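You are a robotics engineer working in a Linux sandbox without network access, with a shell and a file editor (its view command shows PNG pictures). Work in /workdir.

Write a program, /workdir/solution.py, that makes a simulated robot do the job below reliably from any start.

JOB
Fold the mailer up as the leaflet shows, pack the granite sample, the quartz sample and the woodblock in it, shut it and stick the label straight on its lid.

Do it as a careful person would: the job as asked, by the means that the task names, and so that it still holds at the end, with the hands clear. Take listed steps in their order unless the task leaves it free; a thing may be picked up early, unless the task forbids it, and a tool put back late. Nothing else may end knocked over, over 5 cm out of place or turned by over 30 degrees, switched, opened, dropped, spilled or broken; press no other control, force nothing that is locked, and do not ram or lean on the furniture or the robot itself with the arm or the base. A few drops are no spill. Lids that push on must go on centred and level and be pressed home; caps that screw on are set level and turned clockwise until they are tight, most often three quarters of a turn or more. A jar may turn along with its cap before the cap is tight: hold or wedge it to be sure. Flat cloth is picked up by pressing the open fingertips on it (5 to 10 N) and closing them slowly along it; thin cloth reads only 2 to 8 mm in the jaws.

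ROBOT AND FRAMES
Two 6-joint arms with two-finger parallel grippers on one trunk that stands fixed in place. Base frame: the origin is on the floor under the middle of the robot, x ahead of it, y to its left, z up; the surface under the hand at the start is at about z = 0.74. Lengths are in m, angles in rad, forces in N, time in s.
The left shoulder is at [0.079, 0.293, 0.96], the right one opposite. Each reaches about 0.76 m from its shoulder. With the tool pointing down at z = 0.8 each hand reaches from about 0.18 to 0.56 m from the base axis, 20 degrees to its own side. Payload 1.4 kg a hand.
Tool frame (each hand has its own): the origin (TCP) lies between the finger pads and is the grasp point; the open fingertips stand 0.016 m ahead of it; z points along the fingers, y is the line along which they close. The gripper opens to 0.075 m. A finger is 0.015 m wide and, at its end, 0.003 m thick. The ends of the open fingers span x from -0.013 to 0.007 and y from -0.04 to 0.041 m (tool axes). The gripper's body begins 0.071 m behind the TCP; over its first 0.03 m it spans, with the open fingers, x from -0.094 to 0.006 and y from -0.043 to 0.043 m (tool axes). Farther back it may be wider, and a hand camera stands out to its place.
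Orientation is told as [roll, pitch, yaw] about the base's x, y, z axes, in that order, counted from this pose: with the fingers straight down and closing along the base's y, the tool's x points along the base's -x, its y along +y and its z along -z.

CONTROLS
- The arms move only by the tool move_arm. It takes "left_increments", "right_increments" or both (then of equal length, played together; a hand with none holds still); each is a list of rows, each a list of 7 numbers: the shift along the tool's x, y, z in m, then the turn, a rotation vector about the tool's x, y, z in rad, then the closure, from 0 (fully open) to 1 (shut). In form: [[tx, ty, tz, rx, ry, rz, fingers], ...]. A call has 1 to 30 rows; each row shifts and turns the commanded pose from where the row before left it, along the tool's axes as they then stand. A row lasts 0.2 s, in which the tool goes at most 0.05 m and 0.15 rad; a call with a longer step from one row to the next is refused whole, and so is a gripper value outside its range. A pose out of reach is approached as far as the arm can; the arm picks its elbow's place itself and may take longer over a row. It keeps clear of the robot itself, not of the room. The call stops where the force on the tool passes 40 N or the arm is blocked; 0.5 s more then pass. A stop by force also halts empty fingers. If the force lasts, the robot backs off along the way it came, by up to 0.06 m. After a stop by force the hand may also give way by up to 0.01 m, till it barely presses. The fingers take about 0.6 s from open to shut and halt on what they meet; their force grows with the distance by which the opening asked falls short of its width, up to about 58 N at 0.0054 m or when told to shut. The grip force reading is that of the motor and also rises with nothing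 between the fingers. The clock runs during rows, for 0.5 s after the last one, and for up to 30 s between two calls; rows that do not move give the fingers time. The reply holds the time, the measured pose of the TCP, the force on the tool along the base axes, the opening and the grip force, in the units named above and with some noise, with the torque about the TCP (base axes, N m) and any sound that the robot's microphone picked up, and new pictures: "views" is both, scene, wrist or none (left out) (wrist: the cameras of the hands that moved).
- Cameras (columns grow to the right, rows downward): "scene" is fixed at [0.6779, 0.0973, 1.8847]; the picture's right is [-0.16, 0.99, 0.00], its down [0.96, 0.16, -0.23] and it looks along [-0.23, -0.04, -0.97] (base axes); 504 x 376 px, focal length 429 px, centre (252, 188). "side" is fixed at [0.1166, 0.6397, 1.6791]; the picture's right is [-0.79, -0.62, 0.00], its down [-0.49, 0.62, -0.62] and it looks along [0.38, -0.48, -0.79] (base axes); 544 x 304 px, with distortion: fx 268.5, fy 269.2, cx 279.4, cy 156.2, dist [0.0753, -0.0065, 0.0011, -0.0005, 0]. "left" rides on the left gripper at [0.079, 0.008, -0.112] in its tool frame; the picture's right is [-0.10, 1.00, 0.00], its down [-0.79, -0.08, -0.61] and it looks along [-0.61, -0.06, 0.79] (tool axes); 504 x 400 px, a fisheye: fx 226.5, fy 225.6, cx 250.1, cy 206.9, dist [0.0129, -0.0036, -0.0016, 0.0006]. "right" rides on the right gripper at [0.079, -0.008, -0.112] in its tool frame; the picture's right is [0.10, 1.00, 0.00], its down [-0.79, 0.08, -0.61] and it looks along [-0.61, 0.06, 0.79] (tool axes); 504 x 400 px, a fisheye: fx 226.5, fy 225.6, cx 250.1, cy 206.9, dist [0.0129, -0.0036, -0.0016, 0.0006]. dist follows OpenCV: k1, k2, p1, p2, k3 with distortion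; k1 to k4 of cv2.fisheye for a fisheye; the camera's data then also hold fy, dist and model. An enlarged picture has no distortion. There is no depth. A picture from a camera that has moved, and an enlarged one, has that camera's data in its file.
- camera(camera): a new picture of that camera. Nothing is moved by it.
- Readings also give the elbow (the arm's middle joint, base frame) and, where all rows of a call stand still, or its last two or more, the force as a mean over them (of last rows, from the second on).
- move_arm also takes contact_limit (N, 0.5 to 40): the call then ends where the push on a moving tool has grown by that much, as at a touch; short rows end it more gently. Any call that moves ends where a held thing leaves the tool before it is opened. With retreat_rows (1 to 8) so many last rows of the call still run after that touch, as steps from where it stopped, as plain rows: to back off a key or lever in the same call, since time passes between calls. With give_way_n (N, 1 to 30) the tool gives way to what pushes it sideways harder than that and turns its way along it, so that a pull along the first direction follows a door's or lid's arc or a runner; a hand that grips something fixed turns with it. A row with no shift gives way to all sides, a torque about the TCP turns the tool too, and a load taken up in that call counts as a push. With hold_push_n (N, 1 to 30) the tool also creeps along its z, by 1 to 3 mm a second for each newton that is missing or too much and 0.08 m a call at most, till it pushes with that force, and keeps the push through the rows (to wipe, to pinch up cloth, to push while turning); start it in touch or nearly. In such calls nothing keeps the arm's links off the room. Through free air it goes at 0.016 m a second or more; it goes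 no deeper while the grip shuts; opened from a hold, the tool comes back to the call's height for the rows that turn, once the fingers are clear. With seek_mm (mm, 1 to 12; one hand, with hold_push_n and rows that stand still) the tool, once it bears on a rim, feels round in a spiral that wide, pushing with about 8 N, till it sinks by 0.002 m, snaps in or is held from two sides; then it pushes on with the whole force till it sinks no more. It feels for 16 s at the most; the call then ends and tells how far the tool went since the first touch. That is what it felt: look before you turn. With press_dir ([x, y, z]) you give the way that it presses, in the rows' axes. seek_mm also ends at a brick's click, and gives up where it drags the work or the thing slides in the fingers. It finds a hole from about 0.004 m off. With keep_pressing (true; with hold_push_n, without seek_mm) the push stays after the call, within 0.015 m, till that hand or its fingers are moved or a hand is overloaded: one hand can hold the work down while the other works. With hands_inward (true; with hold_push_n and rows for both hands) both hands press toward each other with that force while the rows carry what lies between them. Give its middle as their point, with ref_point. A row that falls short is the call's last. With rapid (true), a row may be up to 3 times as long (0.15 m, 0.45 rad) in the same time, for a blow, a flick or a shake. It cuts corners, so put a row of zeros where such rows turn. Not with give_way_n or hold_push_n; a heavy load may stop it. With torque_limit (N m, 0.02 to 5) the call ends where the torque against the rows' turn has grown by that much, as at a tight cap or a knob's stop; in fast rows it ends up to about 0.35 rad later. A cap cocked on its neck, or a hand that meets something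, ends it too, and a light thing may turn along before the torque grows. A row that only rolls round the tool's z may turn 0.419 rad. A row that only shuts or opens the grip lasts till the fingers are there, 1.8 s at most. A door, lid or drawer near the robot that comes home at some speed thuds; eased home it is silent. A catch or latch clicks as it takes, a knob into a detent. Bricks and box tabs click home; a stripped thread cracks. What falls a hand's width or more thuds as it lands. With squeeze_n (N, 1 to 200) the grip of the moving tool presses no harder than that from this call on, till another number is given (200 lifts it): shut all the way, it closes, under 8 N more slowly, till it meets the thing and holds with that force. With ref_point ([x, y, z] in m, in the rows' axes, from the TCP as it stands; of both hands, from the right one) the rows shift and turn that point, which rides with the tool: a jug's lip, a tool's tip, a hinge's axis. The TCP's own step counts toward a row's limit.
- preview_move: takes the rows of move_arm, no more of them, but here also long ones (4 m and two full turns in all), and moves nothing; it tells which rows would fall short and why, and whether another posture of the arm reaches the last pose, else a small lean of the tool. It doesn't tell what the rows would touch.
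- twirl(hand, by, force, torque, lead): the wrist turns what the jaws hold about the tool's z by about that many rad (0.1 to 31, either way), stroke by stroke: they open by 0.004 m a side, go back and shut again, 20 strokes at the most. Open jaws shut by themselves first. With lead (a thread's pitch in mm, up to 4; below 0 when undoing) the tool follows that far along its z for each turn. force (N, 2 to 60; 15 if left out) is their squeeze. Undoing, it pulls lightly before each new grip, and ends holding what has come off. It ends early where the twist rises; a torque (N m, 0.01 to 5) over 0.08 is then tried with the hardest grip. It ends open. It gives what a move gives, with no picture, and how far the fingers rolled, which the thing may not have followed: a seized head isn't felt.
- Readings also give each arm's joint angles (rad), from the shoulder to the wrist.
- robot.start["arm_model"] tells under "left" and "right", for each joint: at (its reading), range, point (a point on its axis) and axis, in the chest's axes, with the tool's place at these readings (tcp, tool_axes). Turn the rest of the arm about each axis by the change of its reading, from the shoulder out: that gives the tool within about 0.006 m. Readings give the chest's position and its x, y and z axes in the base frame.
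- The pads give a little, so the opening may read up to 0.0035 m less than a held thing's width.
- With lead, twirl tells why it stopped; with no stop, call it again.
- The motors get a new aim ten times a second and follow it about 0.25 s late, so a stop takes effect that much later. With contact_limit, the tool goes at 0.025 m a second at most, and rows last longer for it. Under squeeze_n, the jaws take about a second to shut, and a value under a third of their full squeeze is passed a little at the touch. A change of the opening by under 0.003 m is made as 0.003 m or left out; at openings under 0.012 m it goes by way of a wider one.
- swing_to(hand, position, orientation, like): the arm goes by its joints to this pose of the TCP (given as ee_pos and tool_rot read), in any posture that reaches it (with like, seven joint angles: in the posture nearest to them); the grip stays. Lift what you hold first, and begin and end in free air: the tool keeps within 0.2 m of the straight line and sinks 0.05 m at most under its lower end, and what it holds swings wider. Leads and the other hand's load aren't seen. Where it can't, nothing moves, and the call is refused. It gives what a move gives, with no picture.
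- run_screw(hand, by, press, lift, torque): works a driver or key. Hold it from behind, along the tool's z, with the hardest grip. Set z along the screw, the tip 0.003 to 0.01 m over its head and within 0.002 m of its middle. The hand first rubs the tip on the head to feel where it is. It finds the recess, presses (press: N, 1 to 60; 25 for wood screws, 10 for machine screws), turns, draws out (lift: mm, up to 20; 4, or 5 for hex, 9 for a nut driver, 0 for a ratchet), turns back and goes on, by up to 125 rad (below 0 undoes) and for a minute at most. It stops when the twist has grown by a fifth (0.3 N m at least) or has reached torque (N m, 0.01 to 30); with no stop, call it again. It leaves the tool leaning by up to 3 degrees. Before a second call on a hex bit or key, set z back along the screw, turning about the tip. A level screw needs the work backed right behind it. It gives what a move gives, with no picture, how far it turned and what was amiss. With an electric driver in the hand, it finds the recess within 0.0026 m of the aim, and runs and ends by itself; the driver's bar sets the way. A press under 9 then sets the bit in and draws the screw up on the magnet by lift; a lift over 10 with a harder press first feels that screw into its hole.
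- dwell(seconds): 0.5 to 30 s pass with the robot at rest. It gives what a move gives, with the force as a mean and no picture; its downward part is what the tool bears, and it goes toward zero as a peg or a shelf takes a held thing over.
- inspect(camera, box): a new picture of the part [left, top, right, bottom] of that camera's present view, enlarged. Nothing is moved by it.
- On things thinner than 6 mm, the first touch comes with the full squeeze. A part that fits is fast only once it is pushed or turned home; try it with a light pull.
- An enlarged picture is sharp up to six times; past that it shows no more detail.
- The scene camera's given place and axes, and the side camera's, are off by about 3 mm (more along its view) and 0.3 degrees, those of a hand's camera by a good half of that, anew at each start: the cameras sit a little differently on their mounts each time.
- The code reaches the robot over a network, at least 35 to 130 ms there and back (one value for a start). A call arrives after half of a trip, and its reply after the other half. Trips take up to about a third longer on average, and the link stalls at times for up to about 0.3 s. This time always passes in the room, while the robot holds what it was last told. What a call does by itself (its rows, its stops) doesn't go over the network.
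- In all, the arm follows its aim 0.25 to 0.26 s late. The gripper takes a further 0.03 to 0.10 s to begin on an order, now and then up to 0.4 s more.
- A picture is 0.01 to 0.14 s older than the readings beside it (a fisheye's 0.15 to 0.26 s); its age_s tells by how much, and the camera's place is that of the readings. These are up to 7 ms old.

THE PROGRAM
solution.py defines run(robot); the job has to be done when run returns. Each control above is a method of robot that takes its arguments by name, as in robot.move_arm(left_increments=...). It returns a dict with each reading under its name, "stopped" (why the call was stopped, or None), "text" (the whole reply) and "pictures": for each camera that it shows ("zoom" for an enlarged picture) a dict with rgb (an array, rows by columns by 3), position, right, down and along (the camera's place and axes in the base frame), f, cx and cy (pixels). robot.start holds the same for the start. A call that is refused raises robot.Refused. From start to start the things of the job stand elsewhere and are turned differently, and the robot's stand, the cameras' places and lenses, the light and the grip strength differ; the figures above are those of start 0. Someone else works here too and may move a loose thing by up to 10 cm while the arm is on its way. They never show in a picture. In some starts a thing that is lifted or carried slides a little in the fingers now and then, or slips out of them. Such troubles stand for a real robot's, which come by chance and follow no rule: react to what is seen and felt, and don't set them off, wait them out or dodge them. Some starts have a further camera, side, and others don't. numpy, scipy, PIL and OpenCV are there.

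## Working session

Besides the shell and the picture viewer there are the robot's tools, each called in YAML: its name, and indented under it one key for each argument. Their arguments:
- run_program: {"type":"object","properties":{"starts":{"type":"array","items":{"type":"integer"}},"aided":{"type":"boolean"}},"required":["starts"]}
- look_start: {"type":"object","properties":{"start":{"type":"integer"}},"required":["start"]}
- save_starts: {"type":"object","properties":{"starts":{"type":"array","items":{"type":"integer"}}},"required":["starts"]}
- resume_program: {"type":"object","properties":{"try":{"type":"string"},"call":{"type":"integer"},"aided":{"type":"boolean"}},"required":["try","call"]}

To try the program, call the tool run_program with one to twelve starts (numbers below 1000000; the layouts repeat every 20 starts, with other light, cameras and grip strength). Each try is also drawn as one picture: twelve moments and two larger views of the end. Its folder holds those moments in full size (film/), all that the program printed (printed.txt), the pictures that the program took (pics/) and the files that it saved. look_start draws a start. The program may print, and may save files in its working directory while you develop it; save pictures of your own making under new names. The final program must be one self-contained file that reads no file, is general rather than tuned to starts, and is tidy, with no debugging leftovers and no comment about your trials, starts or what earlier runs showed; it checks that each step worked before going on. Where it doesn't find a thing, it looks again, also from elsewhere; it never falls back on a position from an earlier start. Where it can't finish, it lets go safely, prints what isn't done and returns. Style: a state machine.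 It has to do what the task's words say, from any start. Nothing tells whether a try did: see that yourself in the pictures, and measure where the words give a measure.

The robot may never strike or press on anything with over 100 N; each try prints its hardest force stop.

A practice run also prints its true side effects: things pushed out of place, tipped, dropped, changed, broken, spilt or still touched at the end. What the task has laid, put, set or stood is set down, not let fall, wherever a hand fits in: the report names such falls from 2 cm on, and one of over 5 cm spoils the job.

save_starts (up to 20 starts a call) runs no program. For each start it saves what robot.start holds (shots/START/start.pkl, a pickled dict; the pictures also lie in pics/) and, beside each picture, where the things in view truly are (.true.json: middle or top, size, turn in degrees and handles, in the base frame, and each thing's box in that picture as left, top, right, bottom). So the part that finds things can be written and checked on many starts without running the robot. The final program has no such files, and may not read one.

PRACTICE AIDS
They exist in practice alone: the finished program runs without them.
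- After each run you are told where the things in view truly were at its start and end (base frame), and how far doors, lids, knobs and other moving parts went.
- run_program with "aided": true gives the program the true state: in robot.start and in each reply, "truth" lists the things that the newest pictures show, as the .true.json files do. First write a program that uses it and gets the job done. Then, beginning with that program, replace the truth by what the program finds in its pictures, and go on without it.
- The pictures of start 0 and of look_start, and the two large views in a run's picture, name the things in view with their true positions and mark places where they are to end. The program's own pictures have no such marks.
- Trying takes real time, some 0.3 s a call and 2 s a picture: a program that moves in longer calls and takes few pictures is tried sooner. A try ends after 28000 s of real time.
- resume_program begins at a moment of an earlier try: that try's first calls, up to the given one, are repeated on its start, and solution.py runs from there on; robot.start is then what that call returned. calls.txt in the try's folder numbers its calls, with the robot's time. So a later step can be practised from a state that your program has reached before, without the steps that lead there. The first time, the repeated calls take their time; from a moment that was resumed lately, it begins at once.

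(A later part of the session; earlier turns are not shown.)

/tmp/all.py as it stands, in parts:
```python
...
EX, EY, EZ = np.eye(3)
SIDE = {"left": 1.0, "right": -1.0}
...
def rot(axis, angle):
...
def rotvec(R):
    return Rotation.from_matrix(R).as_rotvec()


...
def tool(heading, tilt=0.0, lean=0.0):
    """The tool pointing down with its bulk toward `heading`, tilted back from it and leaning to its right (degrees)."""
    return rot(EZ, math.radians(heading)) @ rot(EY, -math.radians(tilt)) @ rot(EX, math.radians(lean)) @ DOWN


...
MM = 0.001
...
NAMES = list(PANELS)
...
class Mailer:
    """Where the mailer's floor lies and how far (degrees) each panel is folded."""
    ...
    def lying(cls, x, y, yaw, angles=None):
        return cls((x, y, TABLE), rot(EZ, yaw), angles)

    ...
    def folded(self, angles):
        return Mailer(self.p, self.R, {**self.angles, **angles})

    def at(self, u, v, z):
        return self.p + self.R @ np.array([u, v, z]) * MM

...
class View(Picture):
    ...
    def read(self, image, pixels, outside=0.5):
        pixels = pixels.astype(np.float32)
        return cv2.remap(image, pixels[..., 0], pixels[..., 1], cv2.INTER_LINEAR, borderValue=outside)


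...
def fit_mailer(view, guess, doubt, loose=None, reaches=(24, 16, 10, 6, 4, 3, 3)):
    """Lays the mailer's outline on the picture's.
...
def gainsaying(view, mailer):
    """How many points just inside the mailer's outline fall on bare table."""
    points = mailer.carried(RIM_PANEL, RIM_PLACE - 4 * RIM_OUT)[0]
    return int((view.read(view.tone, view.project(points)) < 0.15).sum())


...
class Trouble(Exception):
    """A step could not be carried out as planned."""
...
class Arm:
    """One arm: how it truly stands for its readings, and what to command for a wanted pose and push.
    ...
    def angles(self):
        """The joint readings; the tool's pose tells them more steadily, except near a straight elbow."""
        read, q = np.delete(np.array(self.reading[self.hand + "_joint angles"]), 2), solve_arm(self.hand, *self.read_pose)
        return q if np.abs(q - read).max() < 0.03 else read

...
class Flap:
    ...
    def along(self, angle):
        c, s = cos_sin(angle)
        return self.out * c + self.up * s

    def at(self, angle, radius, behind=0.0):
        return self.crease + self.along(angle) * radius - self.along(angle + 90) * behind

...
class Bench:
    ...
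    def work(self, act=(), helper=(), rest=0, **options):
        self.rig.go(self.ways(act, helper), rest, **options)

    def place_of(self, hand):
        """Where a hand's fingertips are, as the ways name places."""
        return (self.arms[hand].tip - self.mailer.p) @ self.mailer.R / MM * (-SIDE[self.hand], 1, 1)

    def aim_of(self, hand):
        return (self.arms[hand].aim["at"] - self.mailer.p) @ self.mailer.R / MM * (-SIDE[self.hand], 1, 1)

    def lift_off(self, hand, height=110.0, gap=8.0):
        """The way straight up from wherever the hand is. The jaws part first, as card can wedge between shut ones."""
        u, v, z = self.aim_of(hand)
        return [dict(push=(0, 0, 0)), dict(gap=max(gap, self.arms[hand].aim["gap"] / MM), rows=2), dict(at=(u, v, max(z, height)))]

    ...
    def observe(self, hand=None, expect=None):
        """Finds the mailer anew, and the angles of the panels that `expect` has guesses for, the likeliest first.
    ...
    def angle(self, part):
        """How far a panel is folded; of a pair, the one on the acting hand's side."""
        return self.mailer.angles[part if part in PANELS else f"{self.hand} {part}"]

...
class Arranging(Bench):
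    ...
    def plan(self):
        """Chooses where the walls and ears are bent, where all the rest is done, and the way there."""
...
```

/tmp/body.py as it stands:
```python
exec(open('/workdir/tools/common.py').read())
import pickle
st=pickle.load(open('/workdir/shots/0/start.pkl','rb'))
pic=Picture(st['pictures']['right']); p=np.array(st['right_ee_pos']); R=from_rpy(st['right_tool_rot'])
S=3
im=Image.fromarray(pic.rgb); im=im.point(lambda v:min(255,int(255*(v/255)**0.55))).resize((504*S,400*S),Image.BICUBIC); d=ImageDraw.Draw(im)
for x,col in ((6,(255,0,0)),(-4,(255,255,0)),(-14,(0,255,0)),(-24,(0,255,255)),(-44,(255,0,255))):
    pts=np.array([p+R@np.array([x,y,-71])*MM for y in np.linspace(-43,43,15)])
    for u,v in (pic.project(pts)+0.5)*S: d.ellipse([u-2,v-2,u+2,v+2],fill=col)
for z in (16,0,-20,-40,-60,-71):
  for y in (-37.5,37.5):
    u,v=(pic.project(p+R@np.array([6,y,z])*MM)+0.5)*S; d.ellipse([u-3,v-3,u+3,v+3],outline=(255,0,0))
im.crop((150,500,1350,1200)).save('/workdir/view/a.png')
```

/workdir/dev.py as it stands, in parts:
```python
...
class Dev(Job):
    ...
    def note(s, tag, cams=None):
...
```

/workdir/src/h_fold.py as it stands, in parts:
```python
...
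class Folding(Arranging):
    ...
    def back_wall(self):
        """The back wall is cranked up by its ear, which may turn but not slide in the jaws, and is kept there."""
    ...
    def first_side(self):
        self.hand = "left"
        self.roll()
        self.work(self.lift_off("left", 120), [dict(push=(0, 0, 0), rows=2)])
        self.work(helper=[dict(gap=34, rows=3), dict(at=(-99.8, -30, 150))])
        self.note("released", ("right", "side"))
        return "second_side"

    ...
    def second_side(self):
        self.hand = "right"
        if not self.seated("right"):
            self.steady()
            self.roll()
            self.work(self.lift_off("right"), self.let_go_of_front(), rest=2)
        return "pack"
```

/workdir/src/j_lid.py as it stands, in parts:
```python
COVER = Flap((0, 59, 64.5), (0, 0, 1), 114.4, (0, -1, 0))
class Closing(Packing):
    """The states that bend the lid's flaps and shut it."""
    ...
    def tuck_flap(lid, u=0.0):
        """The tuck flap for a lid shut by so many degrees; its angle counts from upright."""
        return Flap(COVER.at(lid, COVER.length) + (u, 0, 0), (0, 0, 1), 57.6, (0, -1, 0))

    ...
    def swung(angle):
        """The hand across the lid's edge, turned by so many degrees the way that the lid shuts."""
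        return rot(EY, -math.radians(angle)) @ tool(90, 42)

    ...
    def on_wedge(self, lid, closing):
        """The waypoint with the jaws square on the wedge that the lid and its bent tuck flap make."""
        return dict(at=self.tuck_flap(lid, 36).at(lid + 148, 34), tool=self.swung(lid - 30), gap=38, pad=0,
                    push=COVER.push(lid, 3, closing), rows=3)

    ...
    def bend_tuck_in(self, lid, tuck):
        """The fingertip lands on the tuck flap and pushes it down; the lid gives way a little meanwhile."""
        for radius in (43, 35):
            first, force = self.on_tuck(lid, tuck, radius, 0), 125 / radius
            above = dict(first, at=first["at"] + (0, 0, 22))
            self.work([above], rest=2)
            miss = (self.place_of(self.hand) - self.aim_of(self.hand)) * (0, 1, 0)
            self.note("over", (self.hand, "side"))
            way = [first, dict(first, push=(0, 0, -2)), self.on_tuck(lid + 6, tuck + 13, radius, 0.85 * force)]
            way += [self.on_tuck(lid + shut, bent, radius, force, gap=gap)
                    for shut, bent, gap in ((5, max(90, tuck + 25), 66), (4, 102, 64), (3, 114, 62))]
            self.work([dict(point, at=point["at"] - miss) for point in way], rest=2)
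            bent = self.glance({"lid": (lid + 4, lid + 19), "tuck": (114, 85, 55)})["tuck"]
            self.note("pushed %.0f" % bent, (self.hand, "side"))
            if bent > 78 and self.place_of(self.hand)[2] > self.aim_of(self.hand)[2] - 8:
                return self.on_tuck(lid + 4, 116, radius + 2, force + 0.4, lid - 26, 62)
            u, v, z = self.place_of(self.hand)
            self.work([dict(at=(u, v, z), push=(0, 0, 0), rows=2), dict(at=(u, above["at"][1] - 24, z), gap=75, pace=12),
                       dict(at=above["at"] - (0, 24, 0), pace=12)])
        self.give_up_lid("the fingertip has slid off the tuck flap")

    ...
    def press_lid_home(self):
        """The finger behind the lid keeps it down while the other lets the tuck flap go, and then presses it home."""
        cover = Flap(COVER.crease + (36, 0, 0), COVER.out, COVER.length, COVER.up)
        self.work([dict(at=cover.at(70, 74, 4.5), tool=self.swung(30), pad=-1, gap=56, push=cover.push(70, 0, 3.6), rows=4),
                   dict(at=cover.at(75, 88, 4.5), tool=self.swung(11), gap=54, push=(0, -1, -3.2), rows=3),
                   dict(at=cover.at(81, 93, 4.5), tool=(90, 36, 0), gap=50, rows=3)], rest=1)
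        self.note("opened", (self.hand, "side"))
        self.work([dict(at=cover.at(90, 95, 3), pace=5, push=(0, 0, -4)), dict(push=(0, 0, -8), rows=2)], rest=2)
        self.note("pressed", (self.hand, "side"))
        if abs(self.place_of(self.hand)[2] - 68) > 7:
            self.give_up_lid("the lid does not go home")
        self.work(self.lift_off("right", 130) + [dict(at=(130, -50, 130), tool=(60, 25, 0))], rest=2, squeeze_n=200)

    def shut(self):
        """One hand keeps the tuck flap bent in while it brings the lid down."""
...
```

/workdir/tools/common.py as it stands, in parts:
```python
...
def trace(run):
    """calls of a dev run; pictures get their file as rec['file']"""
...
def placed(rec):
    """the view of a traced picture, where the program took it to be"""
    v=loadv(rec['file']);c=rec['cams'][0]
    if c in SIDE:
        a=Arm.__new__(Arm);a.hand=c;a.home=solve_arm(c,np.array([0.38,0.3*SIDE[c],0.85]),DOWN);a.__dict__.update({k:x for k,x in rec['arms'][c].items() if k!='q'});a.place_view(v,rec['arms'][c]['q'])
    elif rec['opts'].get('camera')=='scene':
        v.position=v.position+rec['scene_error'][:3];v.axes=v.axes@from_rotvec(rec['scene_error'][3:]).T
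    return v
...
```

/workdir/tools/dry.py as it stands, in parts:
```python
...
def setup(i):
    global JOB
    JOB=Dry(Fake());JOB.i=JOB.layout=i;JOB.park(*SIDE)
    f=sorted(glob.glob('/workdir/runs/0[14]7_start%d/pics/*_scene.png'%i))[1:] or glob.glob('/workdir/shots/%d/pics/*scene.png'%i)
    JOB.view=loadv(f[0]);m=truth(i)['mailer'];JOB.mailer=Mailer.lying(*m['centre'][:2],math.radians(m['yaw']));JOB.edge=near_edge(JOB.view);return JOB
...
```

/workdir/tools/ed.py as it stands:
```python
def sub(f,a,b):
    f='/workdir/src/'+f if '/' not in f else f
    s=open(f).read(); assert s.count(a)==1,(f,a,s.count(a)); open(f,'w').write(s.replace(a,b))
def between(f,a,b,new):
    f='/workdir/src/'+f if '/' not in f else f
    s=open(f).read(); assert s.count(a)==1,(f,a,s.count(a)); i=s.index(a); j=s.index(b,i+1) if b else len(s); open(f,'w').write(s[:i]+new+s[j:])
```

```bash
cd /workdir; cat > /tmp/rl.py <<'E'
import sys
sys.argv=['x']
exec(open('/workdir/tools/dry.py').read().split("if __name__==")[0])
LIM.update({'m':5,'h':20,'b':20,'c':20}); STRIDE=1
oe=Arm.eased
def eased(s,aim):
    r=oe(s,aim); t=np.degrees(np.linalg.norm(rotvec(aim['tool'].T@r['tool'])))
    if t>0.5: print('eased %s %.0f'%(s.hand[0],t),end=' ')
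    return r
Arm.eased=eased
for x,y,a,T in [(0.395,0.05,-90,False),(0.395,0.09,-90,False),(0.40,0.07,-86,False),(0.39,0.07,-94,False)]:
    TOUCH=T
    job=setup(14);job.plan();print('--',x,y,a)
    ang=dict.fromkeys(NAMES[1:],0.0);ang.update({'front':86,**{f'{h} {p}':v for h in SIDE for p,v in (('front ear',84),('back ear',84),('outer',42),('top',33))}})
    job.mailer=Mailer.lying(x,y,math.radians(a),ang);job.hand='right'
    try: job.back_wall(); job.first_side(); job.second_side()
    except Trouble as e: print('TROUBLE',e)
E
sleep 5; python3 /tmp/rl.py
```

```text
-- 0.395 0.05 -90
   back_wall:1749 r n=6 hh'=17@4
   back_wall:1757 r n=6 hh'=17@0
   back_wall:1758 r n=3 hh'=17@0
   back_wall:1762 r n=11 hh'=13@4
-- 0.395 0.09 -90
   back_wall:1749 r n=6 hh'=17@4
   back_wall:1757 r n=6 hh'=17@0
   back_wall:1758 r n=3 hh'=17@0
   back_wall:1762 r n=11 hh'=13@4
-- 0.4 0.07 -86
   back_wall:1749 r n=6 hh'=17@4
   back_wall:1757 r n=6 hh'=17@0
   back_wall:1758 r n=3 hh'=17@0
   back_wall:1762 r n=11 hh'=13@4
-- 0.39 0.07 -94
   back_wall:1749 r n=6 hh'=17@4
   back_wall:1757 r n=6 hh'=17@0
   back_wall:1758 r n=3 hh'=17@0
   back_wall:1762 r n=11 hh'=13@4
```

```bash
cd /workdir; python3 - <<'E'
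exec(open('tools/ed.py').read())
f='j_lid.py'
sub(f,'tool=self.swung(lid - 30), gap=38','tool=self.swung(max(lid - 30, -19)), gap=38')
sub(f,'force + 0.4, lid - 26, 62)','force + 0.4, max(lid - 26, -19), 62)')
sub(f,'''        self.work([dict(at=cover.at(70, 74, 4.5), tool=self.swung(30), pad=-1, gap=56, push=cover.push(70, 0, 3.6), rows=4),
                   dict(at=cover.at(75, 88, 4.5), tool=self.swung(11), gap=54, push=(0, -1, -3.2), rows=3),
                   dict(at=cover.at(81, 93, 4.5), tool=(90, 36, 0), gap=50, rows=3)], rest=1)''','''        self.work([dict(gap=self.arms[self.hand].width / MM + 2, push=cover.push(70, 0, 3.6), rows=2),
                   dict(at=cover.at(72, 78, 4.5), tool=self.swung(22), pad=-1, rows=3),
                   dict(at=cover.at(76, 88, 4.5), tool=self.swung(11), gap=50, push=(0, -1, -3.2), rows=3),
                   dict(at=cover.at(81, 93, 4.5), tool=(90, 36, 0), rows=3)], rest=1)''')
E
cat > over.py <<'E'
class TwoHands:
    def astride(self, lid, tuck, gap=46, bending=2.6, closing=0.0, further=0.0):
        flap, swing = self.tuck_flap(lid, 36), np.interp(lid, (5, 60), (-4, 28))
        radius = np.interp(lid, (10, 50, 70), (45, 43, 34)) + further
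        return dict(at=flap.at(lid + tuck, radius, 1.5) + (0, 0, 3), tool=self.swung(swing), gap=gap, pad=1,
                    push=flap.push(lid + tuck, 0, bending) + COVER.push(lid, 0, closing), rows=3)
    def behind_lid(self, lid, closing=0.0):
        pose = rot(EY, math.radians(np.interp(lid, (25, 60), (12, 0)))) @ tool(-90, 55)
        return dict(at=COVER.at(lid, 60, 5) - (24, 0, 0), tool=pose, gap=0, pad=0, push=COVER.push(lid, 0, closing), rows=3)
    def lag(self, hand, way): return (self.aim_of(hand) - self.place_of(hand)) @ way
    def two_hands(self):
        self.hand, self.in_work = "right", ("lid", "tuck")
        self.tuck_flap = lambda lid, u=0: Closing.tuck_flap(lid, u - 23)
        self.work([dict(at=(130, -10, 235), tool=(70, 45, 0))], [dict(at=(-170, -59, 190)), dict(at=(-170, 0, 190), tool=(-90, 45, 0), gap=0, pad=0)], rest=2)
        self.observe(self.hand, {"lid": (self.angle("lid"), 15, 30, 55), "tuck": 60})
        lid = self.angle("lid")
        if lid > 45: raise Trouble("the lid hangs too low for its flap to be tucked in")
        self.bend_tuck_in(lid, self.angle("tuck"))
        start = lid + 4
        waiting = self.behind_lid(start - 22)
        self.work(helper=[dict(waiting, at=(-150, waiting["at"][1] + 10, 190), rows=1), dict(waiting, at=waiting["at"] + (0, 10, 30)),
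                          waiting, self.behind_lid(start - 8), self.behind_lid(start, 1.0)], rest=1)
        closing = 2.5
        for lid in (*np.arange(start + 6, 50, 9), 53, 58, 63, 68):
            self.work([self.astride(lid, 116, 64, 4.5, further=-1)], [self.behind_lid(lid, closing)], rest=1)
            self.note("two %d %.1f" % (lid, closing), (self.hand, "side") if lid in (53, 68) else None)
            closing = 3.7 + np.clip(0.2 * self.lag("left", COVER.along(lid + 90)), -1, 2.5)
        u, v, z = self.place_of("right")
        self.work([dict(at=(u, v - 8, z + 4), push=(0, 0, 0), gap=72, rows=3), dict(at=(u + 10, v - 22, z + 30), pace=12),
                   dict(at=(130, -50, 150), tool=(70, 36, 0), pad=0)], [self.behind_lid(70, 4.2)], squeeze_n=200)
        self.note("let go", (self.hand, "side"))
        self.work([dict(at=(130, -50, 130), tool=(60, 25, 0))], [self.behind_lid(80, 5), self.behind_lid(90, 6), self.behind_lid(90, 11)], rest=2)
        self.note("pressed", (self.hand, "side"))
        self.work(helper=self.lift_off("left", 135) + [dict(at=(-170, -59, 135), tool=(-90, 33, 0), gap=36)], rest=1)
        self.require_shut()
        return "take_label"
for _n, _f in vars(TwoHands).items():
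    if callable(_f): setattr(Dev, _n, _f)
def _shut(s):
    s.__dict__.pop("tuck_flap", None)
    try: return s.two_hands() if s.attempt == 2 - (getattr(s, "layout", 0) or 0) % 2 else Closing.shut(s)
    finally: s.__dict__.pop("tuck_flap", None)
Dev.shut = _shut
E
cat tools/common.py; cat tools/see.py; grep -n -E "^(shut|  look).*(lid)" runs/06[2-4]_*/log.txt | grep -B1 ":shut" | cut -c1-170 | tail -40
```

```text
import sys,json,pickle,glob,os
_src=''.join(open(_f).read() for _f in sorted(glob.glob('/workdir/src/[a-y]_*.py')));open('/tmp/all.py','w').write(_src);exec(compile(_src,'/tmp/all.py','exec'))

from PIL import Image,ImageDraw
np.set_printoptions(precision=4,suppress=True,linewidth=200)
def load(f):
    f=f[:-4] if f.endswith('.png') else f
    d=json.load(open(f+'.json'));d['rgb']=np.array(Image.open(f+'.png').convert('RGB'));return Picture(d)
def plane(pic,o,a,b,ra,rb,res,grid=0.01):
    A,B=np.meshgrid(np.arange(ra[0],ra[1],res),np.arange(rb[1],rb[0],-res))
    im=Image.fromarray(pic.sample(o+A[...,None]*a+B[...,None]*b))
    if grid:
        d=ImageDraw.Draw(im,'RGBA')
        for k in range(int(np.ceil(ra[0]/grid)),int(ra[1]/grid)+1):
            x=(k*grid-ra[0])/res;d.line([x,0,x,im.height],fill=(0,255,255,160 if k%5==0 else 50))
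            if k%2==0:d.text((x+1,0),str(round(k*grid*1000)),fill=(255,255,0))
        for k in range(int(np.ceil(rb[0]/grid)),int(rb[1]/grid)+1):
            y=(rb[1]-k*grid)/res;d.line([0,y,im.width,y],fill=(0,255,255,160 if k%5==0 else 50))
            if k%2==0:d.text((0,y),str(round(k*grid*1000)),fill=(255,255,0))
    return im
HALF=np.array([(0,-111),(8,-114),(11,-122),(100.5,-122),(100.5,-120.5),(130,-118.5),(155,-104),(155,-61.5),(167,-60.5),(167,-56.5),(234.5,-53.5),(234.5,53.5),(167,56.5),(167,60.5),(155,61.5),(155,104),(130,118.5),(100.5,120.5),(100,126.5),(110,131),(120,139),(130,150),(138,161),(146.5,174),(146.5,211.5),(92.5,230),(92.5,237),(87.5,237),(87.5,272),(86,280),(81,287.5),(74,292.5),(65,294)])*1e-3
OUT=np.r_[HALF,HALF[::-1]*[-1,1]]
def truth(i):
    th={}
    for f in glob.glob(f'/workdir/shots/{i}/pics/*.true.json'):
        for e in json.load(open(f))['things']: th[e['name']]=e
    return th
def loadv(f):
    f=f[:-4] if f.endswith('.png') else f
    d=json.load(open(f+'.json'));d['rgb']=np.array(Image.open(f+'.png').convert('RGB'));return View(d)
def overlay(v,m,scale=2,guess=None,allrim=False):
    im=Image.fromarray(v.rgb).resize((v.rgb.shape[1]*scale,v.rgb.shape[0]*scale),Image.BICUBIC);d=ImageDraw.Draw(im)
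    def dots(px,col):
        for x,y in (px+0.5)*scale-0.5: d.rectangle([x-.5,y-.5,x+.5,y+.5],fill=col)
    if guess: dots(outline_points(v,guess)[2],(255,255,0))
    if allrim:
        fr=list(m.frames().values());dots(v.project(np.array([fr[n][1]+fr[n][0][:,:2]@uv*MM for n,uv in zip(RIM_PANEL,RIM_PLACE)])),(0,255,255))
    _,P,px,ac=outline_points(v,m)
    if len(px):
        e=find_edges(v,px,ac,3);ok=np.abs(e)<1.2;dots(px[ok],(0,255,0));dots(px[~ok],(255,0,0))
    return im
def trace(run):
    """calls of a dev run; pictures get their file as rec['file']"""
    d=sorted(glob.glob('/workdir/runs/%s*'%run),key=len)[0] if not run.startswith('/') else run;out=[]
    with open(d+'/trace.pkl','rb') as f:
        while True:
            try: out.append(pickle.load(f))
            except EOFError: break
    fs=[f for f in sorted(glob.glob(d+'/pics/*.png'),key=lambda f:int(os.path.basename(f).split('_')[0]))]
    pics=[r for r in out if r['cams']]
    for r,f in zip(pics[::-1],fs[::-1]):
        assert f.endswith(r['cams'][0]+'.png'),(f,r['cams']);r['file']=f
    return {r['n']:r for r in out}
def placed(rec):
    """the view of a traced picture, where the program took it to be"""
    v=loadv(rec['file']);c=rec['cams'][0]
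    if c in SIDE:
        a=Arm.__new__(Arm);a.hand=c;a.home=solve_arm(c,np.array([0.38,0.3*SIDE[c],0.85]),DOWN);a.__dict__.update({k:x for k,x in rec['arms'][c].items() if k!='q'});a.place_view(v,rec['arms'][c]['q'])
    elif rec['opts'].get('camera')=='scene':
        v.position=v.position+rec['scene_error'][:3];v.axes=v.axes@from_rotvec(rec['scene_error'][3:]).T
    return v
def arm_of(rec,h):
    a=Arm.__new__(Arm);a.hand=h;a.home=solve_arm(h,np.array([0.38,0.3*SIDE[h],0.85]),DOWN);a.__dict__.update({k:x for k,x in rec['arms'][h].items() if k!='q'});return a
def tip_of(tr,n,h):
    """aim and place (mailer frame, mm) and force after call n"""
    rec=tr[n+1];a=arm_of(rec,h);m=Mailer(*rec['mailer']);_,_,p,R=chain(h,rec['arms'][h]['q']+a.offsets);t=p+a.shift+R@a.tip_offset(a.aim)
    return (a.aim['at']-m.p)@m.R/MM,(t-m.p)@m.R/MM,-np.array(tr[n].get(h+'_mean force',tr[n].get(h+'_wrist_force',[0,0,0])))@m.R
"""see.py cols scale RUN:n,n,.. [RUN:n..] -> view/a.png (pictures by call number)"""
exec(open('/workdir/tools/common.py').read())
cols,scale=int(sys.argv[1]),float(sys.argv[2]);ims=[]
for a in sys.argv[3:]:
    run,ns=a.split(':');tr=trace(run)
    for n in ns.split(','):
        over=n.endswith('o');r=tr[int(n.rstrip('o'))]
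        im=overlay(placed(r),Mailer(*r['mailer']),1,allrim=True) if over else Image.open(r['file']).convert('RGB')
        if r['cams'][0] in SIDE: im=im.rotate(180)
        im=im.resize((int(im.width*scale),int(im.height*scale)),Image.BICUBIC);ImageDraw.Draw(im).text((3,3),'%s #%s %s'%(run,n,r['opts'].get('camera')),fill=(255,255,0));ims.append(im)
W,H=max(i.width for i in ims),max(i.height for i in ims)
M=Image.new('RGB',(W*min(cols,len(ims)),H*-(-len(ims)//cols)))
for k,im in enumerate(ims): M.paste(im,(k%cols*W,k//cols*H))
M.save('/workdir/view/a.png')
runs/062_start81/log.txt:235:  look #568 right n=131 lid 91/52 tuck 88/54 rw 95/89 pose err [-5.2  0.9  0.5] -0.6 tilt 0
runs/062_start81/log.txt:236:shut #569 t943 r [129 -65 130] d[ 3  0 -3] F[0 0 0] w50.4/0 | fron=91 back=91 lid=52 tuck=54 rfe=90 rbe=90 ro=90 rt=90 ri=90 rw=89 | pose err
--
runs/062_start83/log.txt:205:  look #501 right n=137 lid 91/37 tuck 88/66 rt 90/80 ri 90/99 pose err [-1.   3.   2.3] -1.6 tilt 0
runs/062_start83/log.txt:206:shut #502 t877 r [ 120 -105  130] d[ 2 -3  0] F[ 0 -1  0] w49.0/0 | fron=91 back=90 lid=37 tuck=66 rfe=90 rbe=90 ro=90 rt=80 ri=99 rw=93 | po
```

```bash
cd /workdir; grep -E "^  look.* lid [0-9]+/[0-9?]+ .*" runs/06[0-4]_*/log.txt | grep -v "tuck [56][0-9]/" | grep -E "lid (8|9)[0-9]/" | cut -c1-150 | head -40; sed -n '1,155p' src/d_track.py
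```

```text
runs/061_start61/log.txt:  look #530 None n=345 lid 95/50 tuck 88/51 pose err [0.9 1.5 0.5] -0.8 tilt 0
runs/061_start62/log.txt:  look #431 right n=182 lid 93/? lt 90/93 pose err [-3.4  3.5  0.2] -0.8 tilt 0
runs/061_start62/log.txt:  look #510 None n=330 lid 95/? pose err [0.1 1.4 0.5] -0.6 tilt 0
runs/061_start64/log.txt:  look #449 right n=257 lid 94/? lw 95/91 rt 90/83 ri 90/96 rw 95/99 pose err [-4.2  3.3  0.8] -0.3 tilt 0
runs/061_start64/log.txt:  look #529 None n=372 lid 85/? lw 95/91 pose err [ 0.3 -1.   0.8] 0.6 tilt 0
runs/061_start68/log.txt:  look #460 right n=203 lid 98/52 tuck 88/55 rt 90/93 pose err [-2.6  3.1  1.8] 0.5 tilt 0
runs/061_start68/log.txt:  look #504 None n=307 lid 95/52 tuck 88/67 pose err [-2.2  0.3  1.7] -0.4 tilt 0
runs/061_start68/log.txt:  look #550 None n=349 lid 94/52 tuck 88/67 pose err [1.  0.5 1.8] -0.6 tilt 0
runs/062_start80/log.txt:  look #527 right n=221 lid 93/? lt 90/81 li 90/98 rt 90/80 ri 90/99 pose err [-2.7  5.4  1.1] 0.0 tilt 0
runs/062_start80/log.txt:  look #608 None n=320 lid 93/? lt 90/82 li 90/98 pose err [0.7 2.3 1.6] -0.2 tilt 0
runs/062_start81/log.txt:  look #568 right n=131 lid 91/52 tuck 88/54 rw 95/89 pose err [-5.2  0.9  0.5] -0.6 tilt 0
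runs/062_start81/log.txt:  look #603 right n=190 lid 91/59 tuck 88/54 rw 95/89 pose err [ 3.2 -2.3  0.6] -0.2 tilt 0
runs/062_start81/log.txt:  look #657 None n=281 lid 97/54 tuck 88/52 lt 90/80 li 90/99 pose err [-0.1 -1.8  0.8] -0.2 tilt 0
runs/062_start81/log.txt:  look #668 None n=281 lid 97/54 tuck 88/52 lt 90/80 li 90/99 pose err [-0.1 -1.9  0.8] -0.2 tilt 0
runs/062_start81/log.txt:  look #669 None n=281 lid 97/54 tuck 88/52 lt 90/80 li 90/99 pose err [-0.1 -1.8  0.8] -0.2 tilt 0
runs/062_start81/log.txt:  look #680 None n=280 lid 97/54 tuck 88/52 lt 90/80 li 90/99 pose err [-0.1 -1.9  0.8] -0.2 tilt 0
runs/062_start81/log.txt:  look #681 None n=282 lid 97/54 tuck 88/52 lt 90/80 li 90/99 pose err [-0.1 -1.9  0.8] -0.2 tilt 0
runs/062_start81/log.txt:  look #692 None n=281 lid 97/54 tuck 88/52 lt 90/80 li 90/99 pose err [-0.1 -1.9  0.8] -0.2 tilt 0
runs/062_start83/log.txt:  look #501 right n=137 lid 91/37 tuck 88/66 rt 90/80 ri 90/99 pose err [-1.   3.   2.3] -1.6 tilt 0
runs/062_start83/log.txt:  look #535 right n=74 lid 91/50 tuck 88/80 rt 90/80 ri 90/99 pose err [-1.8  2.7  2.1] -0.6 tilt 0
runs/062_start87/log.txt:  look #481 right n=166 lid 92/? lt 90/81 li 90/98 rt 90/84 ri 90/96 pose err [-1.5  2.7  0.8] 0.2 tilt 0
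runs/062_start87/log.txt:  look #560 None n=266 lid 95/? lt 90/81 li 90/98 pose err [-1.8  0.5  0.1] -0.1 tilt 0
runs/062_start89/log.txt:  look #518 right n=205 lid 92/? lt 90/81 li 90/98 rt 90/81 ri 90/99 pose err [-0.5  3.1  0.7] 0.2 tilt 0
runs/062_start89/log.txt:  look #598 None n=397 lid 80/? lt 90/81 li 90/98 lw 95/98 pose err [1.  1.6 0.3] -0.1 tilt 0
runs/062_start89/log.txt:  look #606 None n=350 lid 89/? lt 90/81 li 90/98 lw 95/98 pose err [0.9 1.8 0.6] -0.0 tilt 0
runs/063_start101/log.txt:  look #455 right n=211 lid 93/? lt 90/81 li 90/98 rt 90/80 ri 90/100 pose err [-1.2  1.8  0.4] 0.1 tilt 0
runs/063_start101/log.txt:  look #534 None n=366 lid 95/? lt 90/81 li 90/98 pose err [-0.3  0.3  0.8] 0.2 tilt 0
runs/063_start116/log.txt:  look #645 right n=177 lid 92/? lt 90/80 li 90/100 rt 90/81 ri 90/98 pose err [-3.   3.9  0.4] -0.6 tilt 0
runs/063_start116/log.txt:  look #724 None n=323 lid 95/91 lt 90/79 li 90/100 pose err [0.3 2.  0.8] 0.3 tilt 0
runs/064_start127/log.txt:  look #478 right n=227 lid 97/? tuck 88/54 lt 90/81 li 90/98 rt 90/80 pose err [3.1 2.4 0. ] 0.2 tilt 0
runs/064_start127/log.txt:  look #500 right n=155 lid 97/57 tuck 88/54 rt 90/80 ri 90/99 pose err [ 3.3 -0.8  0.8] -0.1 tilt 0
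runs/064_start127/log.txt:  look #546 None n=261 lid 98/? lt 90/81 li 90/98 pose err [3.8 2.1 0.6] 0.2 tilt 0
runs/064_start127/log.txt:  look #558 None n=257 lid 97/? lt 90/81 li 90/98 pose err [3.8 2.3 0. ] 0.4 tilt 0
runs/064_start127/log.txt:  look #570 None n=256 lid 97/? tuck 88/54 lt 90/81 li 90/98 pose err [ 3.8  2.4 -0.5] 0.4 tilt 0
runs/064_start127/log.txt:  look #582 None n=259 lid 97/? tuck 88/54 lt 90/81 li 90/98 pose err [ 4.   2.5 -0.9] 0.4 tilt 0

WARMTH_GAP = 0.73


class View(Picture):
    """A picture with its pixels sorted into card (tone near 1) and table (tone near 0)."""

    def __init__(self, data):
        super().__init__(data)
        smooth = cv2.GaussianBlur(self.rgb.astype(np.float32), (0, 0), 0.9)
        warmth = np.log((smooth[..., 0] + 4) / (smooth[..., 2] + 4))
        levels = np.arange(-0.7, 1.0, 0.01)
        counts = np.histogram(warmth[smooth.max(-1) > 35], np.r_[levels, 1.0])[0].astype(np.float32)
        counts = np.sqrt(cv2.GaussianBlur(counts[None], (0, 0), 4)[0] + 1)
        table = levels[15 + np.argmax(counts[15:75] * counts[88:148])]
        self.red = smooth[..., 0]
        self.tone = ((warmth - table) / WARMTH_GAP).astype(np.float32)
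        self.tone[smooth.max(-1) < 14] = 0.5

    def read(self, image, pixels, outside=0.5):
        pixels = pixels.astype(np.float32)
        return cv2.remap(image, pixels[..., 0], pixels[..., 1], cv2.INTER_LINEAR, borderValue=outside)


def outline_points(view, mailer):
    """The points of the mailer's outline in this view: panel, place, pixel, and the picture's outward direction.

    Of a standing panel that is seen edge-on, the outer face makes the outline."""
    middle, R = mailer.carried(RIM_PANEL, RIM_PLACE)
    out, normal = np.einsum("nij,nj->ni", R[:, :, :2], RIM_OUT), R[:, :, 2]
    rim, sight = np.cross(normal, out), middle - view.position
    sight /= np.linalg.norm(sight, axis=1)[:, None]
    facing = (normal * sight).sum(1)
    edge_on = (np.abs(facing) <= 0.15) & (np.abs(normal[:, 2]) < 0.5) & (np.abs((rim * sight).sum(1)) < 0.7)
    face = normal * np.sign(np.where(edge_on, (normal * (middle - mailer.p)).sum(1), -facing))[:, None]
    points = middle + face * CARD / 2 * MM
    out[edge_on], middle[edge_on] = face[edge_on], points[edge_on]
    pixels = view.project(points)
    along = view.project(points + rim * MM) - pixels
    across = along[:, ::-1] * (1, -1) / np.maximum(np.linalg.norm(along, axis=1), 1e-9)[:, None]
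    across *= np.sign(((view.project(points + out * MM) - pixels) * across).sum(1))[:, None]
    height, width = view.red.shape
    keep = ((np.abs(facing) > 0.15) | edge_on) & (sight @ view.axes[2] > 0.3)
    keep &= ((pixels > 4) & (pixels < (width - 5, height - 5))).all(1)
    for beyond in (1.0, 3.2):
        keep[keep] = mailer.covers(view.position, middle[keep] + out[keep] * beyond * MM - view.position)[0] == 255
    return RIM_PANEL[keep], points[keep], pixels[keep], across[keep]


def find_edges(view, pixels, across, reach):
    """How far (px) outward from each pixel the card gives way to the table or the floor; nan where it does not."""
    steps = np.arange(-reach - 4, reach + 8.0)
    line = pixels[:, None] + across[:, None] * steps[:, None]
    red, tone = view.read(view.red, line, 0), view.read(view.tone, line)
    n = len(steps) - 11
    drop = (red[:, 2:n + 4] - red[:, 4:n + 6]) / (red[:, 1:n + 3] + 10)
    before, here, after = drop[:, :-2], drop[:, 1:-1], drop[:, 2:]
    beyond = np.min([tone[:, 4 + k:4 + k + n] for k in range(1, 7)], 0)
    table = (beyond < 0.25) | ((beyond < 0.62) & (red[:, 10:10 + n] > 0.5 * red[:, 2:2 + n]))
    good = (here >= before) & (here > after) & (here > 0.07) & (tone[:, 2:2 + n] > 0.72) & table
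    place = steps[4:4 + n] + 0.5 * (before - after) / np.minimum(before - 2 * here + after, -1e-6)
    best = np.argmax(np.where(good, here / (1 + np.abs(place) / reach) ** 2, 0), 1)
    rows = np.arange(len(pixels))
    return np.where(good[rows, best], place[rows, best], np.nan)


def fit_mailer(view, guess, doubt, loose=None, reaches=(24, 16, 10, 6, 4, 3, 3)):
    """Lays the mailer's outline on the picture's.

    doubt: the covariance of the guess's shift and turn; loose: how unsure some creases are (degrees).
    Returns the mailer, what the picture tells of its pose (6 x 6) and how many points of the outline agree."""
    loose = loose or {}
    prior = np.diag(np.r_[np.zeros(6), 1 / np.radians(list(loose.values())) ** 2])
    prior[:6, :6] = np.linalg.inv(doubt)
    x, mailer, told, agreeing = np.zeros(len(prior)), guess, np.zeros_like(prior), 0
    for reach in reaches:
        panel, points, pixels, across = outline_points(view, mailer)
        miss = find_edges(view, pixels, across, reach) if len(pixels) else np.zeros(0)
        seen = np.isfinite(miss)
        if seen.sum() < 12:
            return guess, np.zeros((6, 6)), 0
        panel, points, pixels, across, miss = panel[seen], points[seen], pixels[seen], across[seen], miss[seen]
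        slope = np.stack([((view.project(points + e * 1e-5) - pixels) * across).sum(1) / 1e-5 for e in np.eye(3)], 1)
        J = [*slope.T, *np.cross(points - mailer.p, slope).T]
        frames = mailer.frames()
        for name in loose:
            (R, p), (_, crease, out, _) = frames[name], PANELS[name]
            carried = np.array([name in lineage(n) for n in NAMES])[panel]
            J.append(carried * (np.cross(points - p - R[:, :2] @ crease * MM, slope) @ R @ (out[1], -out[0], 0)))
        J, step = np.array(J).T, np.zeros(len(x))
        for scale in np.geomspace(reach, max(reach / 6, 0.7), 5):
            weight = 1 / (1 + ((miss - J @ step) / scale) ** 2) ** 2
            told = J.T @ (J * weight[:, None]) / (2 * scale) ** 2
            step = np.linalg.solve(told + prior, J.T @ (weight * miss) / (2 * scale) ** 2 - prior @ x)
        x += step
        turn = from_rotvec(x[3:6])
        mailer = Mailer(guess.p + x[:3], turn @ guess.R,
                        {**guess.angles, **{n: guess.angles[n] + math.degrees(a) for n, a in zip(loose, x[6:])}})
        agreeing = int((np.abs(miss - J @ step) < 1.2).sum())
    if loose:
        told = told[:6, :6] - told[:6, 6:] @ np.linalg.solve((told + prior)[6:, 6:], told[6:, :6])
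    return mailer, told, agreeing


def gainsaying(view, mailer):
    """How many points just inside the mailer's outline fall on bare table."""
    points = mailer.carried(RIM_PANEL, RIM_PLACE - 4 * RIM_OUT)[0]
    return int((view.read(view.tone, view.project(points)) < 0.15).sum())


def search_near(view, guess, far=0.12, turn=0.6):
    """The mailer, folded as guessed, moved to where it covers the most card and the least table."""
    evidence = cv2.GaussianBlur((view.tone > 0.7).astype(np.float32) - (view.tone < 0.25), (0, 0), 2)
    for count, share in ((21, 1), (9, 0.12)):
        points, steps = guess.carried(FACE_PANEL, FACE_PLACE)[0] - guess.p, np.linspace(-share, share, count)
        places = guess.p + far * np.array(list(itertools.product(steps, steps, [0])))
        scores = [view.read(evidence, view.project(places[:, None] + points @ rot(EZ, a).T), 0).sum(1) for a in turn * steps]
        k, i = np.unravel_index(np.argmax(scores), np.shape(scores))
        guess = Mailer(places[i], rot(EZ, turn * steps[k]) @ guess.R, guess.angles)
    return guess


def table_map(view, image, low, high, cell, z=TABLE, outside=0.5):
    """The picture laid out on a level plane: rows run along x, columns along y."""
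    x, y = np.meshgrid(np.arange(low[0], high[0], cell), np.arange(low[1], high[1], cell), indexing="ij")
    return view.read(image, view.project(np.stack([x, y, np.full_like(x, z)], -1)), outside)


def search_blank(view):
    """The flat blank anywhere on the table, or None."""
    cell, low, half = 0.005, np.array([-0.1, -0.6]), 0.32
    tone = table_map(view, view.tone, low, (1.0, 0.85), cell)
    evidence = (tone > 0.7).astype(np.float32) - (tone < 0.3)
    offsets = np.stack(np.meshgrid(*[np.arange(-half, half + 1e-6, cell)] * 2, indexing="ij"), -1) / MM
    best = (-np.inf,)
    for yaw in np.radians(np.arange(0, 360, 4)):
        inside = (panel_at(offsets @ rot(EZ, yaw)[:2, :2]) != 255).astype(np.float32)
        score = cv2.matchTemplate(evidence, 2 * inside - cv2.dilate(inside, np.ones((9, 9))), cv2.TM_CCORR)
        _, top, _, (j, i) = cv2.minMaxLoc(score)
        best = max(best, (top / inside.sum(), *(low + half + np.array([i, j]) * cell), yaw))
    mailer, _, agreeing = fit_mailer(view, Mailer.lying(*best[1:]), lying_doubt(0.01, 0.06), reaches=(6, 4, 3, 3))
    return Mailer.lying(*mailer.p[:2], mailer.yaw) if best[0] > 0.6 and agreeing > 120 else None


def lying_doubt(shift, turn):
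    return np.diag([shift, shift, 1e-5, 1e-5, 1e-5, turn]) ** 2


def near_edge(view):
    """The x of the table's edge before the robot."""
    cell, first = 0.001, 0.12
    tone = np.clip(table_map(view, view.tone, (first, -0.45), (0.42, 0.5), cell), -0.1, 0.45)
    step = np.percentile(tone[:-8] - tone[8:], 55, axis=1)
    weight = np.maximum(step - 0.6 * step.max(), 0) * (np.abs(np.arange(len(step)) - step.argmax()) < 10)
    return first + cell * (4 + weight @ np.arange(len(step)) / weight.sum())
```

```bash
cd /workdir; cat > /tmp/shutchk.py <<'E'
exec(open('/workdir/tools/common.py').read())
cases=[('061_start61',530,0),('061_start62',431,1),('061_start62',510,1),('061_start64',449,1),('061_start64',529,1),('061_start68',460,0),('061_start68',504,0),('062_start80',527,1),('062_start80',608,1),('062_start81',568,0),('062_start81',603,0),('062_start81',657,0),('062_start83',501,0),('062_start83',535,0),('062_start87',481,1),('062_start87',560,1),('062_start89',518,1),('062_start89',598,1),('063_start101',455,1),('063_start101',534,1),('063_start116',645,1),('063_start116',724,1),('064_start127',478,0),('064_start127',500,0),('064_start127',546,0)]
doubt = np.diag([0.008, 0.008, 0.001, 0.003, 0.003, 0.04]) ** 2
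T={}
for run,n,shut in cases:
    if run not in T: T={run:trace(run)}
    tr=T[run]
    while 'file' not in tr[n]: n-=1
    r=tr[n];v=placed(r);m=Mailer(*r['mailer']);out=[]
    for lid,tuck in ((91,88),(72,88),(60,55),(50,55),(38,60),(25,60)):
        g=m.folded({'lid':lid,'tuck':tuck})
        seen,_,ag=fit_mailer(v,g,doubt,{'lid':8.0,'tuck':8.0})
        out.append('%3.0f/%3.0f:%3d-%-3d'%(seen.angles['lid'],seen.angles['tuck'],ag,gainsaying(v,seen)))
    print(run,n,r['cams'][0][:5].ljust(5),'shut' if shut else 'OPEN',' | '.join(out))
E
python3 /tmp/shutchk.py
```

```text
061_start61 530 zoom  OPEN  95/ 88:355-0   |  74/ 88:332-0   |  62/ 55:347-0   |  51/ 55:316-0   |  38/ 60:312-0   |  27/ 57:375-0  
061_start62 431 right shut  93/ 88:182-0   |  86/ 88:188-0   |  60/ 55:124-144 |  53/ 55:150-175 |  52/ 60:142-175 |  25/ 60: 92-125
061_start62 510 zoom  shut  95/ 88:330-0   |  75/ 92:273-0   |  62/ 55:265-56  |  42/ 55:311-0   |  38/ 60:318-137 |  29/ 59:332-139
061_start64 449 right shut  94/ 88:257-0   |  85/ 88:261-0   |  61/ 55:166-131 |  53/ 55:184-150 |  53/ 60:194-150 |  25/ 60:152-100
061_start64 529 zoom  shut  84/ 88:371-0   |  71/ 97:360-0   |  56/ 55:276-11  |  48/ 55:276-45  |  31/ 60:364-29  |  26/ 60:323-9  
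061_start68 460 right OPEN  95/ 88:205-0   |  55/ 88:248-8   |  55/ 56:326-0   |  54/ 56:320-0   |  54/ 56:313-0   |  31/ 60:168-189
061_start68 504 zoom  OPEN  95/ 88:317-0   |  74/ 88:276-0   |  58/ 55:305-0   |  57/ 55:273-0   |  55/ 61:255-0   |  28/ 60:252-68 
062_start80 527 right shut  93/ 88:221-0   |  84/ 88:219-8   |  60/ 55:179-148 |  53/ 55:203-167 |  53/ 60:203-167 |  25/ 60:136-124
062_start80 608 zoom  shut  93/ 88:320-0   |  73/ 91:334-0   |  61/ 55:231-50  |  49/ 55:330-0   |  40/ 60:337-0   |  29/ 62:335-2  
062_start81 568 right OPEN  91/ 88:131-0   |  72/ 88:131-0   |  54/ 55:150-0   |  54/ 55:152-0   |  54/ 60:152-0   |  25/ 60:126-40 
062_start81 603 left  OPEN  92/ 88:189-0   |  72/ 88:190-0   |  57/ 55:178-0   |  57/ 55:192-0   |  38/ 60:147-63  |  25/ 60:147-58 
062_start81 657 zoom  OPEN  97/ 88:281-0   |  77/ 78:334-0   |  58/ 54:272-0   |  58/ 53:273-0   |  39/ 60:221-0   |  25/ 60:221-0  
062_start83 501 right OPEN  91/ 88: 35-242 |  72/ 88: 29-263 |  60/ 55: 17-252 |  47/ 55: 21-245 |  34/ 68: 57-216 |  32/ 69: 46-280
062_start83 535 right OPEN  91/ 88: 48-892 |  68/ 88: 48-879 |  67/ 55: 50-877 |  50/ 55: 44-828 |  35/ 60: 40-788 |  24/ 60: 39-774
062_start87 481 right shut  92/ 88:166-0   |  75/ 88:165-59  |  60/ 55:138-147 |  52/ 55:146-178 |  51/ 60:155-178 |  25/ 60:101-168
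062_start87 560 zoom  shut  95/ 88:266-0   |  73/ 93:211-0   |  64/ 55:207-56  |  62/ 55:205-55  |  47/ 61:188-26  |  32/ 60:175-61 
062_start89 518 right shut  92/ 88:205-0   |  84/ 88:194-5   |  58/ 55:143-151 |  54/ 55:150-170 |  39/ 60:118-231 |  25/ 60:127-154
062_start89 598 zoom  shut  89/ 88:329-0   |  77/ 89:398-10  |  57/ 55:315-141 |  52/ 55:308-137 |  43/ 60:295-86  |  31/ 60:283-91 
063_start101 455 right shut  93/ 88:211-0   |  75/ 88:189-44  |  59/ 55:173-142 |  52/ 55:198-176 |  52/ 60:205-176 |  25/ 60:128-144
063_start101 534 zoom  shut  95/ 88:366-0   |  74/ 90:363-0   |  60/ 55:226-47  |  51/ 55:327-0   |  35/ 60:336-0   |  22/ 58:338-0  
063_start116 645 right shut  92/ 88:179-2   |  84/ 88:183-1   |  59/ 55:145-127 |  54/ 55:166-155 |  54/ 60:165-156 |  25/ 60:104-174
063_start116 724 zoom  shut  95/ 88:323-0   |  75/ 89:281-0   |  62/ 55:264-56  |  42/ 55:307-0   |  39/ 60:317-139 |  30/ 60:327-141
064_start127 478 zoom  OPEN  91/ 88: 67-442 |  72/ 86: 66-436 |  56/ 56: 62-448 |  44/ 55: 76-345 |  32/ 60: 81-389 |  29/ 60: 85-428
064_start127 500 right OPEN  90/ 88:155-0   |  72/ 88:154-0   |  59/ 54: 88-0   |  52/ 55:147-22  |  38/ 60:135-144 |  23/ 60:137-92 
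064_start127 546 zoom  OPEN  98/ 88:261-0   |  75/ 75:302-0   |  60/ 61:263-0   |  59/ 59:295-0   |  59/ 61:314-0   |  32/ 60:214-46 
```

```bash
cd /workdir; cat > /tmp/shutchk.py <<'E'
exec(open('/workdir/tools/common.py').read())
cases=[('061_start62',431,1),('061_start64',449,1),('061_start68',460,0),('062_start80',527,1),('062_start81',568,0),('062_start83',501,0),('062_start87',481,1),('062_start89',518,1),('063_start101',455,1),('063_start116',645,1),('064_start127',478,0)]
for run,n,shut in cases:
    tr=trace(run);k=n
    while not ('file' in tr[k] and tr[k]['cams'][0]=='right'): k-=1
    v=placed(tr[k]);m=Mailer(*tr[n+1]['mailer']).folded({'lid':91,'tuck':88})
    print(run,k,'shut' if shut else 'OPEN',gainsaying(v,m),[gainsaying(v,m.folded({'lid':l,'tuck':56})) for l in range(20,70,5)])
E
python3 /tmp/shutchk.py
```

```text
061_start62 431 shut 0 [127, 124, 123, 160, 203, 205, 194, 166, 142, 118]
061_start64 449 shut 0 [102, 101, 109, 133, 182, 182, 174, 149, 134, 102]
061_start68 460 OPEN 0 [261, 236, 188, 183, 155, 116, 59, 0, 11, 18]
062_start80 527 shut 0 [124, 125, 127, 139, 197, 195, 190, 168, 146, 132]
062_start81 568 OPEN 0 [42, 39, 37, 32, 34, 28, 40, 0, 0, 0]
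062_start83 501 OPEN 0 [8, 2, 0, 0, 0, 11, 14, 14, 14, 15]
062_start87 481 shut 0 [156, 141, 157, 212, 228, 209, 174, 167, 147, 145]
062_start89 518 shut 1 [136, 126, 136, 195, 217, 215, 209, 166, 144, 140]
063_start101 455 shut 0 [134, 136, 147, 165, 174, 224, 211, 162, 137, 128]
063_start116 645 shut 2 [166, 144, 148, 168, 219, 217, 212, 150, 120, 103]
064_start127 476 OPEN 0 [26, 24, 26, 57, 75, 119, 108, 0, 0, 4]
```

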